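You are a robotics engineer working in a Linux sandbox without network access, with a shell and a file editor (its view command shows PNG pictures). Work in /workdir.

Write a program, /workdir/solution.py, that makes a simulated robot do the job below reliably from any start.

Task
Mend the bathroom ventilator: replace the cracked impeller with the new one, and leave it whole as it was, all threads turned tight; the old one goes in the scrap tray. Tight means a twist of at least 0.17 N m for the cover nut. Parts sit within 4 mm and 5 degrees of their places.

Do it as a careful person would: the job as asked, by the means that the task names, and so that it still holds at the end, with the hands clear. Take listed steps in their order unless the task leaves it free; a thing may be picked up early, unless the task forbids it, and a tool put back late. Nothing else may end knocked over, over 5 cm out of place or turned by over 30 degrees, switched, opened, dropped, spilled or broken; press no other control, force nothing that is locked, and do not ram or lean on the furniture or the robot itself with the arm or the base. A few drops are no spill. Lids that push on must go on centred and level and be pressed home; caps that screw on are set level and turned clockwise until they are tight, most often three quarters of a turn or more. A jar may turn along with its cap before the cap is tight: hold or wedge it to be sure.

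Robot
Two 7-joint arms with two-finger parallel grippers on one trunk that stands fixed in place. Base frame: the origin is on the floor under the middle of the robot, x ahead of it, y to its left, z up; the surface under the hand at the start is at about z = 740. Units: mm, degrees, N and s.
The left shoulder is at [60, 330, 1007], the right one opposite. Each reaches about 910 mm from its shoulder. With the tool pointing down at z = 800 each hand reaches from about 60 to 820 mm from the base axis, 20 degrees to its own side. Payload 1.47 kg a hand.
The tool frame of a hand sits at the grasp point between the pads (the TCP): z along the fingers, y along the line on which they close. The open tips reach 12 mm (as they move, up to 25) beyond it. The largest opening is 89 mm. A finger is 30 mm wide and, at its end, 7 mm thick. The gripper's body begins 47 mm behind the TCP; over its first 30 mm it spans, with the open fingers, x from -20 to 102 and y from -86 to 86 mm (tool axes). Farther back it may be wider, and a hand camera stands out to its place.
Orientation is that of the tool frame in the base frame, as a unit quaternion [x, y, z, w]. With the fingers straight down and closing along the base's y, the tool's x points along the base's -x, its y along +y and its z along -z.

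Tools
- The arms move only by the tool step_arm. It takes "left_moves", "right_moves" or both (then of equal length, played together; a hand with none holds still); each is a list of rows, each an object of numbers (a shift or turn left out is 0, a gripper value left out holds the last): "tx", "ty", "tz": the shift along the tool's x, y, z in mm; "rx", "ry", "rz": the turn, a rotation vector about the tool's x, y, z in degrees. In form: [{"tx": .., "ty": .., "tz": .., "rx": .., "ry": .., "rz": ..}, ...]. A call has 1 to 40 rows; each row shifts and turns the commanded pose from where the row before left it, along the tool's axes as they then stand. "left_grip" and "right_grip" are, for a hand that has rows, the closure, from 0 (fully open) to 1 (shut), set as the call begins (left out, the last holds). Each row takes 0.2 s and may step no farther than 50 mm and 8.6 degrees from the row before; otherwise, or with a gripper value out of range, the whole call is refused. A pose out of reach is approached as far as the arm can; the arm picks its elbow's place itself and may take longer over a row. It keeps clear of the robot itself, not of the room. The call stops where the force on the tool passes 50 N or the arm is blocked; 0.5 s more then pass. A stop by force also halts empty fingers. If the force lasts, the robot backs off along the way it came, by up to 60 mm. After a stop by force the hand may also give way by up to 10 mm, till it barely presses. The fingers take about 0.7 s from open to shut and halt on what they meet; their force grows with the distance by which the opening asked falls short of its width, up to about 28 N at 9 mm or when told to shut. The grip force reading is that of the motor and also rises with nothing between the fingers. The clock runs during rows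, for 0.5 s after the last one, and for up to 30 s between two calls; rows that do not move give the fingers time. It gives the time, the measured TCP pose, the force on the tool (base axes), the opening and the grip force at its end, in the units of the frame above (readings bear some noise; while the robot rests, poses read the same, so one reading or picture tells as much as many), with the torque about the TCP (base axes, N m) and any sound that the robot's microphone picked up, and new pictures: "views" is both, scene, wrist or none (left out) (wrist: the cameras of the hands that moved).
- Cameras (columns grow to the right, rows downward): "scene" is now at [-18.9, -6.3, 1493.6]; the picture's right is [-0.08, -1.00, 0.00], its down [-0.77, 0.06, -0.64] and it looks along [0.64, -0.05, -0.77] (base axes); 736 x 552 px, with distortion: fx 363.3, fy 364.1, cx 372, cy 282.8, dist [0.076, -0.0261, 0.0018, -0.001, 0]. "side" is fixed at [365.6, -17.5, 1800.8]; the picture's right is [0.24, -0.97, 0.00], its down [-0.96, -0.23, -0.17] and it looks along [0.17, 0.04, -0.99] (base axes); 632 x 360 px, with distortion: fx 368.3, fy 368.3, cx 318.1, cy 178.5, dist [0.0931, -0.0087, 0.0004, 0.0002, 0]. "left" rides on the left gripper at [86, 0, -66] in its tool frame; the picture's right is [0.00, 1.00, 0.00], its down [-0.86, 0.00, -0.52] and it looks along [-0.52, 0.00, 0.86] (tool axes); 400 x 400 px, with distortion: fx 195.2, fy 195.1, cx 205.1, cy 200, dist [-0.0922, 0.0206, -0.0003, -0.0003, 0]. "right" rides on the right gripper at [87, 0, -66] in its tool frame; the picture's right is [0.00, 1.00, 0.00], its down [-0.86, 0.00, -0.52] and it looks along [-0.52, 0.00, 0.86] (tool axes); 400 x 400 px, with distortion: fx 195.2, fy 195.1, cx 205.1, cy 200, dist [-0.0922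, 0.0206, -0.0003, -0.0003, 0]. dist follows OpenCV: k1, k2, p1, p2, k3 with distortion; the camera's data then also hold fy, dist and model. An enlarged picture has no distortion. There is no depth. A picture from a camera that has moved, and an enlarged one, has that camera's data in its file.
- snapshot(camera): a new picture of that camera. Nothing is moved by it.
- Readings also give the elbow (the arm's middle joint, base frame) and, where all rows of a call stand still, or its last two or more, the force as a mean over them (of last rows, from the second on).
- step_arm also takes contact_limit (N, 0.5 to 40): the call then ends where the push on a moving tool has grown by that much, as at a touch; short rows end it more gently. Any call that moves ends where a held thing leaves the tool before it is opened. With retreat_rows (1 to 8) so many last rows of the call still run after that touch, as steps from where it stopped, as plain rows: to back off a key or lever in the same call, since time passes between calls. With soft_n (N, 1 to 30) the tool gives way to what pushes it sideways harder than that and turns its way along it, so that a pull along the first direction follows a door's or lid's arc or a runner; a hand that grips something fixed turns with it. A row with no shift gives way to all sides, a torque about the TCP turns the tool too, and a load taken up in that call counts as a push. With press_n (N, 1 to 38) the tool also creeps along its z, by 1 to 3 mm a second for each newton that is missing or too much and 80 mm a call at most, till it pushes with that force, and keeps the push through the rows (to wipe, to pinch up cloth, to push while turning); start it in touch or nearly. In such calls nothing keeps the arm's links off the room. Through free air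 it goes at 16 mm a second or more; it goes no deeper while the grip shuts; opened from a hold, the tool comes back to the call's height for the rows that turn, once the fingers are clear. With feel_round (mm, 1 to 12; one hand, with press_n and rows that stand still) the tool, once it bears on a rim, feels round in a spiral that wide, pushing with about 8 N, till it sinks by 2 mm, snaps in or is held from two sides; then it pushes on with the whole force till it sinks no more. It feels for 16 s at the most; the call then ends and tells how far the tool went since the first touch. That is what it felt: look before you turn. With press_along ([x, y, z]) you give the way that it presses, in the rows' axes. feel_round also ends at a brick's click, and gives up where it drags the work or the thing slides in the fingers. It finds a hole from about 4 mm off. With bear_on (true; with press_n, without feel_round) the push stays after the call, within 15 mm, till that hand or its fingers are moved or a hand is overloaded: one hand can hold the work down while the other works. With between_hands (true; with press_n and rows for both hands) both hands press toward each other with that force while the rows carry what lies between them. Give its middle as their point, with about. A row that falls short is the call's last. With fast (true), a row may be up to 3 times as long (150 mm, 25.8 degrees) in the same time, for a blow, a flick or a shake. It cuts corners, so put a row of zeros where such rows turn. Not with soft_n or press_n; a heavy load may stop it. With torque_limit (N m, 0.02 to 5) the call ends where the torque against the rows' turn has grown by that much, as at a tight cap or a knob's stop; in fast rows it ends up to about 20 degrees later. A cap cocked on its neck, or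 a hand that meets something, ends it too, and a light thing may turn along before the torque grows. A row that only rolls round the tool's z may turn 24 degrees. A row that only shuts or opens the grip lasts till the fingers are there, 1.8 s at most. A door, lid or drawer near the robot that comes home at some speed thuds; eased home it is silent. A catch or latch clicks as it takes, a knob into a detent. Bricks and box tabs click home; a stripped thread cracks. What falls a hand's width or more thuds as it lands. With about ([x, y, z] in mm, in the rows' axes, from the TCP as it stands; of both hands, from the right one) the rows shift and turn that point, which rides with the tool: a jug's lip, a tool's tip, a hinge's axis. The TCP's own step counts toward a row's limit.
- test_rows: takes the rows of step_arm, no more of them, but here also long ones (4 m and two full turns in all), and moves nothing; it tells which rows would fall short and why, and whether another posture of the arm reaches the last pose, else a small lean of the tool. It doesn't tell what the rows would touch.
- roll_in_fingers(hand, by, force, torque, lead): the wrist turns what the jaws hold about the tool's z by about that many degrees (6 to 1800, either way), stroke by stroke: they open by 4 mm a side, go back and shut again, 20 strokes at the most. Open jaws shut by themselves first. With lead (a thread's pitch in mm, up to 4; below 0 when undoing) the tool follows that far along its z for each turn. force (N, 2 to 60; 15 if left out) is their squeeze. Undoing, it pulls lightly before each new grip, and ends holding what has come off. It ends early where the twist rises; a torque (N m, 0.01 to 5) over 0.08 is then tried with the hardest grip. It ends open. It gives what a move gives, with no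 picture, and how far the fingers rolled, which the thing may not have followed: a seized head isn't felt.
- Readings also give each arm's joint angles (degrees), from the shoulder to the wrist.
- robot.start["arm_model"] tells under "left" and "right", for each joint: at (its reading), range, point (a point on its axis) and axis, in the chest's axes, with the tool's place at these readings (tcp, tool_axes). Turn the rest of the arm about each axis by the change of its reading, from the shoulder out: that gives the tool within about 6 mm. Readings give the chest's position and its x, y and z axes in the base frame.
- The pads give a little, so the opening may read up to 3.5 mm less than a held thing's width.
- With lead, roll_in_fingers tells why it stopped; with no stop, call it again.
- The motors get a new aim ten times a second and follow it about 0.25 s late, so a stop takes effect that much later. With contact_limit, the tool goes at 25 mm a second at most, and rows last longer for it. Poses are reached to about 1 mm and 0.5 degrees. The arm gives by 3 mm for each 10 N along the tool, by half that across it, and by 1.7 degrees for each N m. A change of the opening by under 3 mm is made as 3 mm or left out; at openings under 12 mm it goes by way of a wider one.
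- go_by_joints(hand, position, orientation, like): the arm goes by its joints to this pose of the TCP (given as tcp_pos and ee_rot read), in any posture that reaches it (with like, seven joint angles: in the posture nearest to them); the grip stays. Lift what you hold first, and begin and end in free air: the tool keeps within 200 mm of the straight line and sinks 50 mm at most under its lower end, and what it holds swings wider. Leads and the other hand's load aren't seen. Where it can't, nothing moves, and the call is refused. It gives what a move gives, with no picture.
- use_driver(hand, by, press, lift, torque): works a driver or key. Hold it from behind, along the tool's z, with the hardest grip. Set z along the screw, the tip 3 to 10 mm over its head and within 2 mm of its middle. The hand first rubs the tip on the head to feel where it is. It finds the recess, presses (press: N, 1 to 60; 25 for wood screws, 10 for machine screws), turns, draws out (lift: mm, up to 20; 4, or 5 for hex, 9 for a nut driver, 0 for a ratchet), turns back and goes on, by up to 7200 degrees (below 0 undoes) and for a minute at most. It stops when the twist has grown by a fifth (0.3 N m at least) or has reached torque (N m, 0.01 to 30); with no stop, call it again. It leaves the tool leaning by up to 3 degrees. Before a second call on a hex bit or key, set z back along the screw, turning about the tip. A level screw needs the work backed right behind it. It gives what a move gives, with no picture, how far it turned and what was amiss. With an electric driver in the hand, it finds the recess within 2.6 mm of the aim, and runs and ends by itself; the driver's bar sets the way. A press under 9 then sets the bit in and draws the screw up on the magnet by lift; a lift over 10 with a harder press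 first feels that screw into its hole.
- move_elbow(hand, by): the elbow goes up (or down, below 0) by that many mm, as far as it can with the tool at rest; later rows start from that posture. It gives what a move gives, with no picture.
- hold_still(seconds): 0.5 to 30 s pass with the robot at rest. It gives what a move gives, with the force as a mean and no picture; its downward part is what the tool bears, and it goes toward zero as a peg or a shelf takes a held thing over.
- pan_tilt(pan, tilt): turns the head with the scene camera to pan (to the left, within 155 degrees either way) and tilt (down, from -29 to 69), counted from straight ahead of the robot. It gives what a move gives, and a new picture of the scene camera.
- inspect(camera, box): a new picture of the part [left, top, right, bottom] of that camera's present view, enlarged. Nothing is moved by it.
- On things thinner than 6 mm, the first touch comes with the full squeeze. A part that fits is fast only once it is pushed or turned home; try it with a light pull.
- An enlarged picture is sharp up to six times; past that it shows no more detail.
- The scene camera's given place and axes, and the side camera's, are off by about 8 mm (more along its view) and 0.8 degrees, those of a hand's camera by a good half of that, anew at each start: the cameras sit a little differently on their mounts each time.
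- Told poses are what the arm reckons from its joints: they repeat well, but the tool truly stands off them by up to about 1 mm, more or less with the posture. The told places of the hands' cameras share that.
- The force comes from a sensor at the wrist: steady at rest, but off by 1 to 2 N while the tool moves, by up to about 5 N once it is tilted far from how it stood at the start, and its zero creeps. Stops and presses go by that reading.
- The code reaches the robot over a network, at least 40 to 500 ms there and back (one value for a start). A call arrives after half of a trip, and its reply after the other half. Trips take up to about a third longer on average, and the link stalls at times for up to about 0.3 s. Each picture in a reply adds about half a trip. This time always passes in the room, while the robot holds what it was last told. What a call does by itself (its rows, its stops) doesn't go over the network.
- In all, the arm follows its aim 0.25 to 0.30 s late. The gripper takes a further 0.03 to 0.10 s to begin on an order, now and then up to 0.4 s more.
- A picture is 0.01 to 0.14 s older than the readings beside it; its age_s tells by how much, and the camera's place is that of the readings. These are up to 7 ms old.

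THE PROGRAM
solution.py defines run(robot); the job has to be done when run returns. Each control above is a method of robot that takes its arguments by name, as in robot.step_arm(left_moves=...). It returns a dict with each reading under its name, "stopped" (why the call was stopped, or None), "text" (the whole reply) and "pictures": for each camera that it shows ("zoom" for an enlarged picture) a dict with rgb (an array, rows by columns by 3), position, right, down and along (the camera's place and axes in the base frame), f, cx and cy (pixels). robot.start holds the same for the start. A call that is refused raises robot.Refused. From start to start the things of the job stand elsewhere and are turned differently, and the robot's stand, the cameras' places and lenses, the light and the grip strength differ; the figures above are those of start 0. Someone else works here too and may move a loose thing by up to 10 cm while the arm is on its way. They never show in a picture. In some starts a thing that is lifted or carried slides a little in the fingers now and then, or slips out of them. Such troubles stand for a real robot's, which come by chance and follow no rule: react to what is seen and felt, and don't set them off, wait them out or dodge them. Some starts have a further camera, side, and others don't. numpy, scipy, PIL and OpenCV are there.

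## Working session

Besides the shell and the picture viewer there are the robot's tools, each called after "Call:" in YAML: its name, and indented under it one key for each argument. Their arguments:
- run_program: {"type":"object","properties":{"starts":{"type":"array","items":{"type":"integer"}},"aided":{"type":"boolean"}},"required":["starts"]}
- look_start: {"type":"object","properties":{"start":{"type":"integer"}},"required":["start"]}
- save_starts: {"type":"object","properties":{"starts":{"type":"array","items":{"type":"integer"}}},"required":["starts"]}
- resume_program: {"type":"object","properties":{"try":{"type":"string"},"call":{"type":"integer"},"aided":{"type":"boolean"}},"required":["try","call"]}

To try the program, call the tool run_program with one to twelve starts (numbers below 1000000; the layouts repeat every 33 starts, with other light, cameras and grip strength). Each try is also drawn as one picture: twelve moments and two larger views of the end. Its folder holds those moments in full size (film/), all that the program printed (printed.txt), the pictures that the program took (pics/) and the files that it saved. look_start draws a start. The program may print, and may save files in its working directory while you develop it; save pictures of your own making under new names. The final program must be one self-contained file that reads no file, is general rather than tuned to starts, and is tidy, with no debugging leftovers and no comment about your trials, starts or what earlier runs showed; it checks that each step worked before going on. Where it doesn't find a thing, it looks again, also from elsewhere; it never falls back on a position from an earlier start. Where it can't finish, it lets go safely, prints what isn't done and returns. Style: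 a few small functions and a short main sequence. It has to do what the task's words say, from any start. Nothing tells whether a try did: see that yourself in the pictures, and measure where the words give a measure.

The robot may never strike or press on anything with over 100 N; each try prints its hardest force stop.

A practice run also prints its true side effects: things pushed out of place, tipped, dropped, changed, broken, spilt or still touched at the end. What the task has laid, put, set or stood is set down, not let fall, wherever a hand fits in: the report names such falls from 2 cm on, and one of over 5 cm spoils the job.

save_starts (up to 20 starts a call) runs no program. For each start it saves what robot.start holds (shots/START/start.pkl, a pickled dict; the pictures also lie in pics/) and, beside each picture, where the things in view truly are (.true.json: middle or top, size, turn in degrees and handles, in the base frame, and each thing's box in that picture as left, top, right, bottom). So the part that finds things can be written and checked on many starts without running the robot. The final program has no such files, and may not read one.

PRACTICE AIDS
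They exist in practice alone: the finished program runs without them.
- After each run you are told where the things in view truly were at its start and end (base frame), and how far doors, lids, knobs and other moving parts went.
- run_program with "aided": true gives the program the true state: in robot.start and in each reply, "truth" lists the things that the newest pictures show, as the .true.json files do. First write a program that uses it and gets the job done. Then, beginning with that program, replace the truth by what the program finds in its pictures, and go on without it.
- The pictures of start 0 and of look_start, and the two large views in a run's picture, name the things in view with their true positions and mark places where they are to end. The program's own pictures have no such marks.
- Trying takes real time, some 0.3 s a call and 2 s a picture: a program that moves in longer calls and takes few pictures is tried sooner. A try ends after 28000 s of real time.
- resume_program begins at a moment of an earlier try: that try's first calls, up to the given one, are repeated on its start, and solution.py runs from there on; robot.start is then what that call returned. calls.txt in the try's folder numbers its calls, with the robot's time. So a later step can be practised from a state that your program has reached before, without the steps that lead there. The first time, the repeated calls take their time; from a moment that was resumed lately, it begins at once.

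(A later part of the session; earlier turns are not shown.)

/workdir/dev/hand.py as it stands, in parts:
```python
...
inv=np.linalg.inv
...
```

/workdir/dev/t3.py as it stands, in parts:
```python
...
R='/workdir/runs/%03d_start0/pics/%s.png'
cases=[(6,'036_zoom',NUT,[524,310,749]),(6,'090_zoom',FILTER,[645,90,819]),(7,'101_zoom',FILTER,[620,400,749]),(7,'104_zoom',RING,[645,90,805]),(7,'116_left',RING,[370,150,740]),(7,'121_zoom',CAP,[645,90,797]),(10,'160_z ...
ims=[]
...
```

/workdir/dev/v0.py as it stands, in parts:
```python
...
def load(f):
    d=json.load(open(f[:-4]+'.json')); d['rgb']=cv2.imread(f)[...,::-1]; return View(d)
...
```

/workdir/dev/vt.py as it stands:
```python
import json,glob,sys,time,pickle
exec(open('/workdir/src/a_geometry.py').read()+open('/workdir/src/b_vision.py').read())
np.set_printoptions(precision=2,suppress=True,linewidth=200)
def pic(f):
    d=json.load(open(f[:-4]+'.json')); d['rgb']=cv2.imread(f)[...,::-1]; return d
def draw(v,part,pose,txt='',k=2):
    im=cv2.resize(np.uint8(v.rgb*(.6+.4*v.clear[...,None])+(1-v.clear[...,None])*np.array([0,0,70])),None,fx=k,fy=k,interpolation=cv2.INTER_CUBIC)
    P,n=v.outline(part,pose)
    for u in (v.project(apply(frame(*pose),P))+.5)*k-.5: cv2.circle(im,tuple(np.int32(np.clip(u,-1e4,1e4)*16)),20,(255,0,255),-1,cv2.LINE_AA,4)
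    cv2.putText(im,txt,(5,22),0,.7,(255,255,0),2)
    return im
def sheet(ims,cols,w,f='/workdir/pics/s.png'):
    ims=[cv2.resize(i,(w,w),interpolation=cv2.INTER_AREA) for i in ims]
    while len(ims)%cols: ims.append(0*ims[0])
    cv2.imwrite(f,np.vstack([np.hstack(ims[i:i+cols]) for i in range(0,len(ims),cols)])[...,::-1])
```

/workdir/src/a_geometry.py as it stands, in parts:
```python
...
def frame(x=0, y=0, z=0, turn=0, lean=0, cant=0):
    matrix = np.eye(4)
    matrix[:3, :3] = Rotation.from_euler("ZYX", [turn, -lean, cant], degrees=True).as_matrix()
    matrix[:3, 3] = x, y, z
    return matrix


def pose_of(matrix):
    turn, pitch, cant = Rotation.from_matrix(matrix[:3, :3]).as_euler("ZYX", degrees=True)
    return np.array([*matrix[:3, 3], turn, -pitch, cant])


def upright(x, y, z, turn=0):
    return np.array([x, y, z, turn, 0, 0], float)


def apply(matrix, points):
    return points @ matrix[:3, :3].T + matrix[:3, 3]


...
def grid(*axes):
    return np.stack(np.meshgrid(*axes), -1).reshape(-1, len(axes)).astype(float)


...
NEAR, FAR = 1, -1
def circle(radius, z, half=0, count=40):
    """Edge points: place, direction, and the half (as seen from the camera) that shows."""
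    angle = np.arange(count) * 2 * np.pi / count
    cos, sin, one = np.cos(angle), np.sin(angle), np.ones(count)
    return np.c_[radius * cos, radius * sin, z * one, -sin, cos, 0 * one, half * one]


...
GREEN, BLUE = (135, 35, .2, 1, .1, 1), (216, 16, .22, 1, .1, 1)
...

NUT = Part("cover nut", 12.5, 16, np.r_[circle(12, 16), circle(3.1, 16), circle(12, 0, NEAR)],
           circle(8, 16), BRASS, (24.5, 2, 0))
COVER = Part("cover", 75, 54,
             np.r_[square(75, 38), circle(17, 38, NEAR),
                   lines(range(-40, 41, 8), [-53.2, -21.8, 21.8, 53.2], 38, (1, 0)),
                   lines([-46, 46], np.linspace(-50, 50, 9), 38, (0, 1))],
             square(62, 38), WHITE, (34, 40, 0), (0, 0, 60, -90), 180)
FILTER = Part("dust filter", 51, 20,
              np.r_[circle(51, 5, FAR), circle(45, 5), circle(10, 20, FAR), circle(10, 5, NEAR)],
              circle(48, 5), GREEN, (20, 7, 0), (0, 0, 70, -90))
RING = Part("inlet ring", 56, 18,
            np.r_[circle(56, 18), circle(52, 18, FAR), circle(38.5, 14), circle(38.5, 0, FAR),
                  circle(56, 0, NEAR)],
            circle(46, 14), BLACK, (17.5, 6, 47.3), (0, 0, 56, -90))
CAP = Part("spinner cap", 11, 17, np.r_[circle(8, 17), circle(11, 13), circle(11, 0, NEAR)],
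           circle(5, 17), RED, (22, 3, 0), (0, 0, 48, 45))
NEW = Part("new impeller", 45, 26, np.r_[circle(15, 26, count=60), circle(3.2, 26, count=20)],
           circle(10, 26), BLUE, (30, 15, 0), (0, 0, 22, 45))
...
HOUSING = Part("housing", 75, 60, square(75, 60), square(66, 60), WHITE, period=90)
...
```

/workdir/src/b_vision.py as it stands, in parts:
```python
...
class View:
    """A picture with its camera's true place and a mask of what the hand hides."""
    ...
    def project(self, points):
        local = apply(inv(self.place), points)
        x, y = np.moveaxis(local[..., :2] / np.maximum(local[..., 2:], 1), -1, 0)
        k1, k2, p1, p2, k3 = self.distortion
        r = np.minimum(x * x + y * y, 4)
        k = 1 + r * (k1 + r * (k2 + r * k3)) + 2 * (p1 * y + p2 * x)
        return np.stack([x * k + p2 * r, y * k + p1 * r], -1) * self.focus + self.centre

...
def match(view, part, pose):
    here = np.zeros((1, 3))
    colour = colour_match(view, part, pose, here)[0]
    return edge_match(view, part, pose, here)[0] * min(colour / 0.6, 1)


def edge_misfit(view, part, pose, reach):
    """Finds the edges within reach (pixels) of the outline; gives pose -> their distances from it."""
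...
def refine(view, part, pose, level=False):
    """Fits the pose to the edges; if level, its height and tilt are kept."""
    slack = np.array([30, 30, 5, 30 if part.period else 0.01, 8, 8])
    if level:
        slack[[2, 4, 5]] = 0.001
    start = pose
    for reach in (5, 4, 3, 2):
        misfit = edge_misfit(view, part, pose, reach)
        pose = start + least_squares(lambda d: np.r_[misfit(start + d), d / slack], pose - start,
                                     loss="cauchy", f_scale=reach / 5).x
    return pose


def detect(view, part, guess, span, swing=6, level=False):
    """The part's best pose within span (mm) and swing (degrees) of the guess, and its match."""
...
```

View /workdir/pics/s.png

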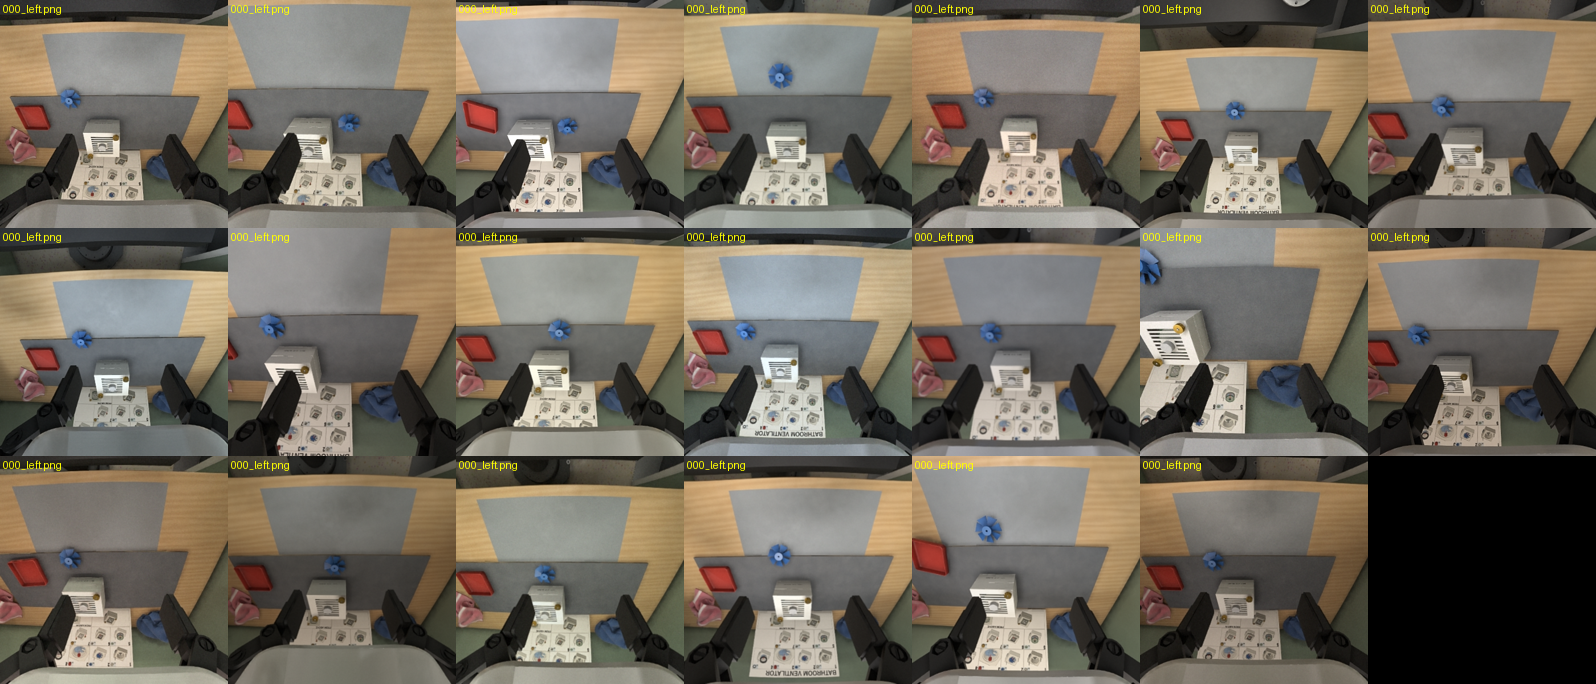

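```bash
cd /workdir && sed -i 's/slack = np.array(\[30, 30, 5, 30 if part.period else 0.01, 8, 8\])/slack = np.array([30, 30, 5, 30 if part.period else 0.01, 8, 8], float)/' src/b_vision.py && cat >> dev/vt.py <<'E'
m=np.load('/workdir/dev/mount0.npy');M=frame(*m[:3]);M[:3,:3]=Rotation.from_rotvec(m[3:],degrees=True).as_matrix();mount=pose_of(M)
R='/workdir/runs/%03d_start0/pics/%s.png'
E
cat > dev/t4.py <<'E'
from vt import *
def fit(part,circ,cases):
    circ=np.array(circ,float)
    mk=lambda c:replace(part,edges=np.vstack([circle(r,z,h,80) for r,z,h in c]))
    vs=[View(pic(R%(r,f)),mount) for r,f,g in cases]
    ps=[detect(v,mk(circ),upright(*g),8,level=True)[0] for v,(r,f,g) in zip(vs,cases)]
    c0=circ.copy()
    for reach in (7,6,4,3,2,2):
        obs=[]
        for i,(v,p) in enumerate(zip(vs,ps)):
            for j,c in enumerate(circ):
                f=edge_misfit(v,mk([c]),p,reach); cl=dict(zip(f.__code__.co_freevars,[x.cell_contents for x in f.__closure__]))
                obs.append((i,j,cl['points'][:,:2]/c[0],cl['found'],cl['normals']))
        n=len(circ)
        def res(x):
            c=x[:2*n].reshape(n,2);xy=x[2*n:].reshape(-1,2)
            return np.concatenate([((vs[i].project(np.c_[u*c[j,0]+xy[i],np.full(len(u),c[j,1]+ps[i][2])])-F)*N).sum(1) for i,j,u,F,N in obs]+[(c-c0[:,:2]).ravel()*.5,[(c[0,1]-c0[0,1])*30]*50])
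        x=least_squares(res,np.r_[circ[:,:2].ravel(),np.ravel([p[:2] for p in ps])],loss='cauchy',f_scale=reach/5).x
        circ[:,:2]=x[:2*n].reshape(n,2)
        for p,xy in zip(ps,x[2*n:].reshape(-1,2)): p[:2]=xy
    print(part.name,circ.round(2).tolist(),[p[:2] for p in ps])
    return [draw(v,mk(circ),p) for v,p in zip(vs,ps)][:2]
ims=fit(CAP,[(8,17,0),(11.3,13.5,0),(11.3,0,1)],[(7,'121_zoom',[642,92,797]),(10,'160_zoom',[690,260,749]),(7,'120_zoom',[642,92,797]),(8,'123_zoom',[642,92,797])])
ims+=fit(FILTER,[(10,20,-1),(51,5,0),(45,5,0),(10,5,1)],[(6,'090_zoom',[640,91,819]),(7,'101_zoom',[621,402,749])])
ims+=fit(RING,[(56,18,0),(52,18,-1),(52,14,-1),(38.5,14,0),(38.5,0,-1),(56,0,1)],[(7,'104_zoom',[642,92,805]),(7,'117_zoom',[369,150,740]),(7,'116_left',[369,150,740])])
ims+=fit(NUT,[(12,16,0),(3.1,16,0),(12,0,1)],[(6,'036_zoom',[525,310,749]),(6,'073_zoom',[595,310,749])])
fit(NEW,[(15,26,0),(3.2,26,0)],[(10,'200_zoom',[643,91,771])])
sheet(ims,4,480)
E
cd dev && python3 t4.py
```

```text
spinner cap [[8.24, 17.0, 0.0], [11.11, 13.62, 0.0], [10.97, -0.81, 1.0]] [array([642.18,  92.6 ]), array([689.72, 260.26]), array([642.22,  92.59]), array([642.19,  92.65])]
dust filter [[9.87, 20.0, -1.0], [50.61, 6.41, 0.0], [45.02, 7.05, 0.0], [9.92, 7.09, 1.0]] [array([639.46,  90.1 ]), array([621.11, 402.15])]
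inlet ring [[56.08, 18.0, 0.0], [51.87, 21.97, -1.0], [52.27, 17.91, -1.0], [41.01, 13.96, 0.0], [40.92, 0.27, -1.0], [56.13, 1.58, 1.0]] [array([642.29,  92.24]), array([368.73, 149.69]), array([369.08, 149.49])]
cover nut [[12.28, 16.0, 0.0], [3.19, 15.84, 0.0], [12.42, 4.62, 1.0]] [array([525.11, 310.44]), array([593.61, 311.54])]
new impeller [[15.06, 26.0, 0.0], [3.38, 26.01, 0.0]] [array([643.21,  91.43])]
```

View /workdir/pics/s.png

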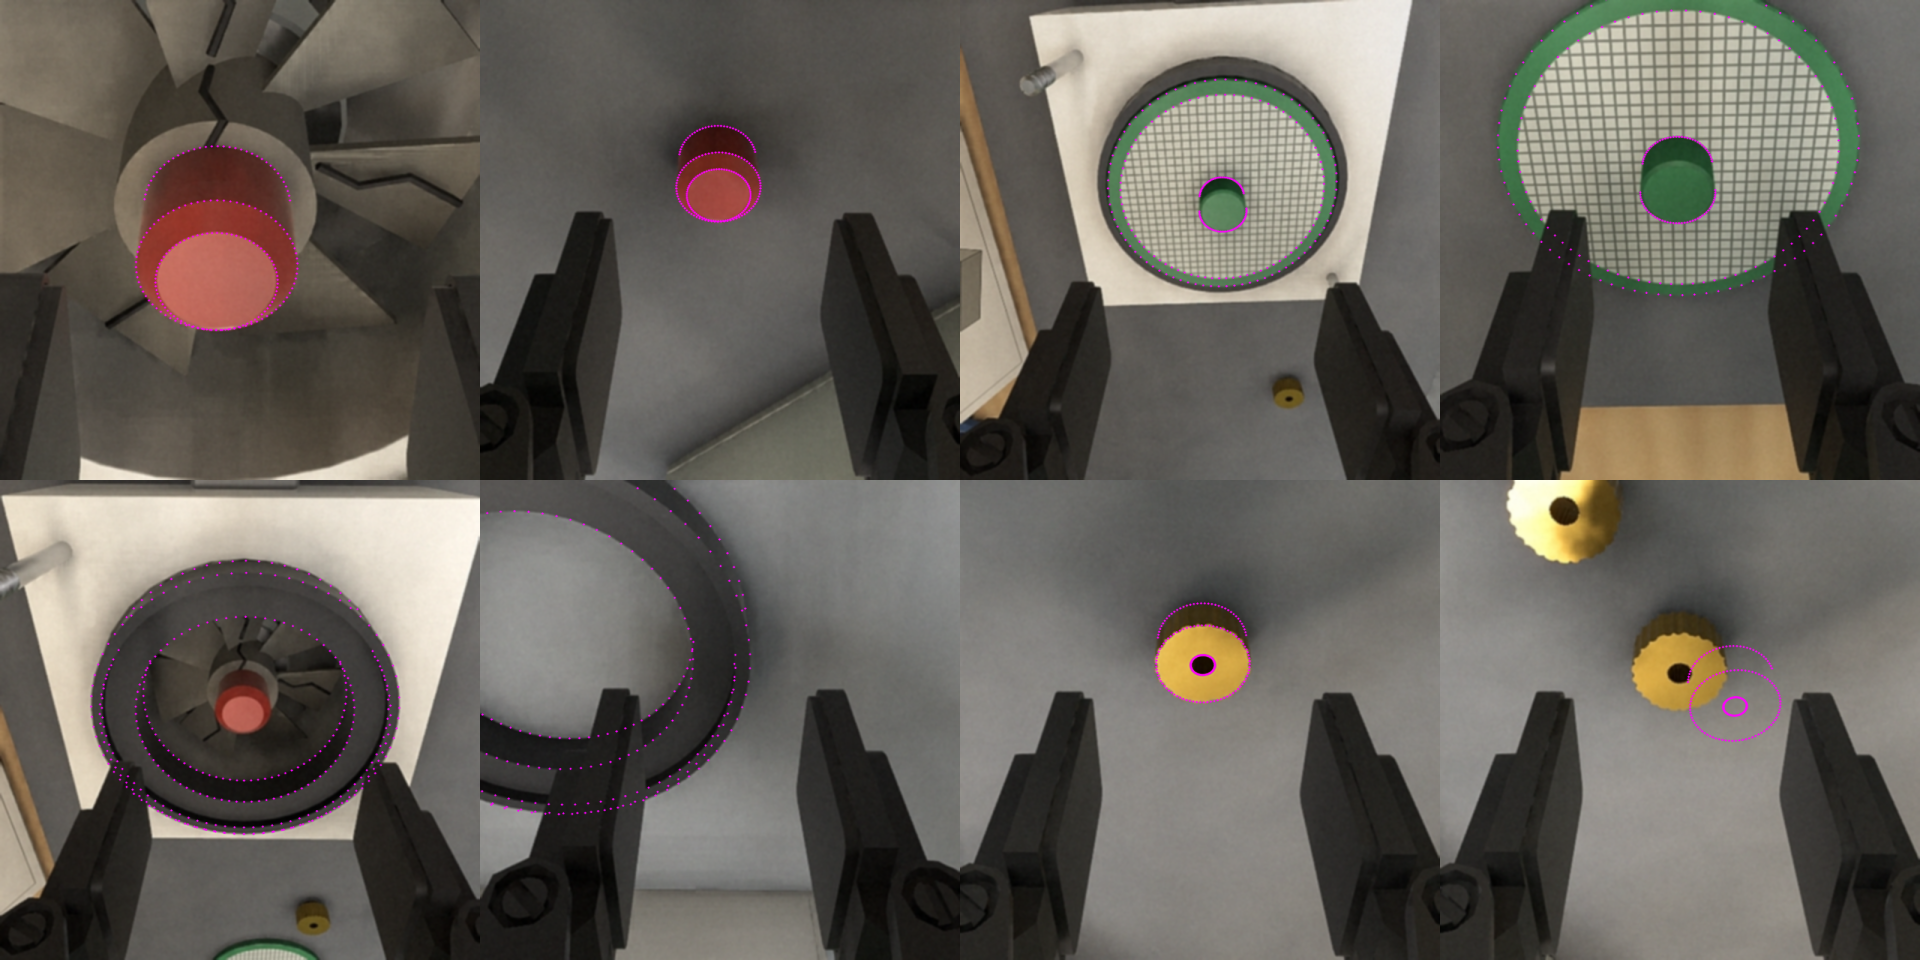

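```bash
cd /workdir && python3 - <<'E'
s=open('src/a_geometry.py').read()
s=s.replace('np.r_[circle(12, 16), circle(3.1, 16), circle(12, 0, NEAR)],\n','\n           np.r_[circle(12.25, 16, count=61), circle(3.2, 16, count=20), circle(12.25, 4, NEAR)],\n').replace('12.5, 16, \n','12.5, 16,\n')
s=s.replace('''np.r_[circle(51, 5, FAR), circle(45, 5), circle(10, 20, FAR), circle(10, 5, NEAR)],
              circle(48, 5), GREEN, (20, 7, 0)''','''np.r_[circle(50.8, 6.5, FAR), circle(45.1, 6.5), circle(10, 20, FAR), circle(10, 6.5, NEAR)],
              circle(48, 6.5), GREEN, (20, 8, 0)''')
s=s.replace('circle(38.5, 14), circle(38.5, 0, FAR)','circle(41, 14), circle(41, 0, FAR)').replace('47.3','47.2')
s=s.replace('circle(8, 17), circle(11, 13), circle(11, 0, NEAR)','circle(8.2, 17.5), circle(11, 14), circle(11, 0, NEAR)').replace('circle(3.2, 26,','circle(3.4, 26,')
open('src/a_geometry.py','w').write(s)
E
cat >> dev/vt.py <<'E'
CAM=np.eye(4);CAM[:3]=np.c_[[0,1,0],[-.857,0,-.515],[-.515,0,.857],[85.6,.3,-65.7]]
TCP=frame(z=24,cant=180)
def fingers(width):
    half, rise = width / 2, 12.5 * ((width - 14) / 75) ** 2
    finger = np.r_[grid([-16, 17], [half - 1, half + 10], [rise - 2]),
                   grid([-16, 17], [half - 1, half + 16], [rise + 20]),
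                   grid([-16, 22], [half - 1, half + 24], [rise + 45])]
    link = np.r_[finger[-4:], grid([-16, 22], [half, 75], [75])]
    body = grid([-20, 42], [-50, 50], [75])
    return [finger, link, finger * [1, -1, 1], link * [1, -1, 1], body]
def hview(f,w,mount=mount):
    v=View(pic(f),mount);H=v.told@inv(CAM)@inv(TCP)
    return View(pic(f),mount,[apply(H,c) for c in fingers(w)]),H
E
cat > dev/t3.py <<'E'
from vt import *
cases=[(6,'036_zoom',45,NUT,[524,310,749]),(6,'073_zoom',45,NUT,[595,310,749]),(6,'090_zoom',55,FILTER,[645,90,819]),(6,'090_zoom',55,HOUSING,[645,90,749]),(6,'089_left',55,HOUSING,[645,90,749]),(7,'101_zoom',45,FILTER,[620,400,749]),(7,'104_zoom',55,RING,[645,90,805]),(7,'116_left',34,RING,[370,150,740]),(7,'121_zoom',42,CAP,[645,90,797]),(10,'160_zoom',45,CAP,[690,260,749]),(7,'119_left',42,HOUSING,[645,90,749]),(6,'075_left',55,COVER,[645,90,809,-90]),(6,'000_left',88.8,COVER,[645,90,809,-90]),
(10,'191_zoom',30,NEW,None),(10,'211_zoom',22,CAP,None),(11,'296_zoom',24.5,NUT,None),(11,'245_left',17.5,RING,None),(11,'262_left',20,FILTER,None),(11,'278_left',34,COVER,None),(7,'111_left',17.5,RING,None)]
ims=[]
for r,f,w,part,g in cases:
    v,H=hview(R%(r,f),w)
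    g=upright(*g) if g else pose_of(H@frame(0,part.grip[2],-part.grip[1]))
    p,s=detect(v,part,g,25,level=True);q=refine(v,part,p)
    print(f,part.name,p[:4],(p-g)[:2],'%.2f'%s,q-p,'%.2f'%match(v,part,q))
    ims.append(draw(v,part,q,f))
sheet(ims[-8:],4,480)
E
cd dev && python3 t3.py
```

```text
036_zoom cover nut [525.05 310.45 749.     0.  ] [1.05 0.45] 0.77 [ 0.79 -0.11 -0.64 -0.    1.67  0.32] 0.77
073_zoom cover nut [575.57 305.75 749.     0.  ] [-19.43  -4.25] 0.75 [ 1.58 -0.77 -1.77 -0.    1.95 -0.48] 0.74
090_zoom dust filter [639.43  90.29 819.    -0.  ] [-5.57  0.29] 0.83 [-0.01  0.06 -0.18 -0.   -0.16 -0.11] 0.83
090_zoom housing [638.78  90.38 749.     2.64] [-6.22  0.38] 0.93 [-0.05  0.12 -0.11  0.   -0.08  0.12] 0.93
089_left housing [639.27  89.7  749.     2.61] [-5.73 -0.3 ] 0.96 [ 0.   -0.   -0.01  0.    0.   -0.01] 0.96
101_zoom dust filter [621.11 402.41 749.    -0.  ] [1.11 2.41] 0.78 [ 0.01  0.13 -0.19  0.   -0.06  0.31] 0.79
104_zoom inlet ring [642.29  92.23 805.     0.  ] [-2.71  2.23] 0.88 [ 0.01 -0.17  0.26 -0.   -0.04  0.01] 0.87
116_left inlet ring [369.12 149.51 740.     0.  ] [-0.88 -0.49] 0.92 [ 0.    0.03  0.02 -0.   -0.05  0.19] 0.92
121_zoom spinner cap [642.17  92.21 797.    -0.  ] [-2.83  2.21] 0.88 [-0.01 -0.44  0.75  0.   -0.05  0.21] 0.87
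160_zoom spinner cap [689.94 260.5  749.     0.  ] [-0.06  0.5 ] 0.90 [ 0.04  0.12  0.26  0.   -0.35  0.03] 0.90
119_left housing [642.37  91.68 749.    -0.26] [-2.63  1.68] 0.96 [ 0.02  0.09 -0.01 -0.01  0.1   0.08] 0.96
075_left cover [639.08  89.67 809.   -87.33] [-5.92 -0.33] 0.98 [-0.    0.03 -0.03 -0.   -0.03  0.01] 0.98
000_left cover [644.07  90.42 809.   -90.04] [-0.93  0.42] 0.85 [-0.42  0.03  0.51 -0.04  0.13  0.04] 0.85
191_zoom new impeller [454.09 -44.79 876.39  44.75] [1.11 1.63] 0.62 [ 1.35 -0.01 -0.23 -0.    2.1  -1.8 ] 0.89
211_zoom spinner cap [692.36 260.2  888.87  44.81] [0.72 0.66] 0.74 [-1.14 -1.22 -2.34  0.    0.81 -0.06] 0.75
296_zoom cover nut [579.1  151.14 872.89 140.04] [0.   0.15] 0.48 [ 1.33 -0.8  -1.01 -0.   -1.83 -0.4 ] 0.50
245_left inlet ring [642.48  91.45 824.77 -89.81] [0.26 0.13] 0.79 [ 0.21  0.05 -0.26  0.    0.11 -0.05] 0.79
262_left dust filter [642.64  91.   834.97 -90.06] [ 0.1  -0.15] 0.88 [-0.06 -0.39  0.54 -0.    0.65 -0.02] 0.88
278_left cover [637.58  90.98 880.1  -90.03] [0.33 0.19] 0.93 [-0.22 -0.2   0.49 -0.02  0.1  -0.02] 0.94
111_left inlet ring [642.33  93.34 879.12 -89.89] [4.61 3.32] 0.60 [-3.7  -2.82  2.01  0.   -0.9   2.4 ] 0.79
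```

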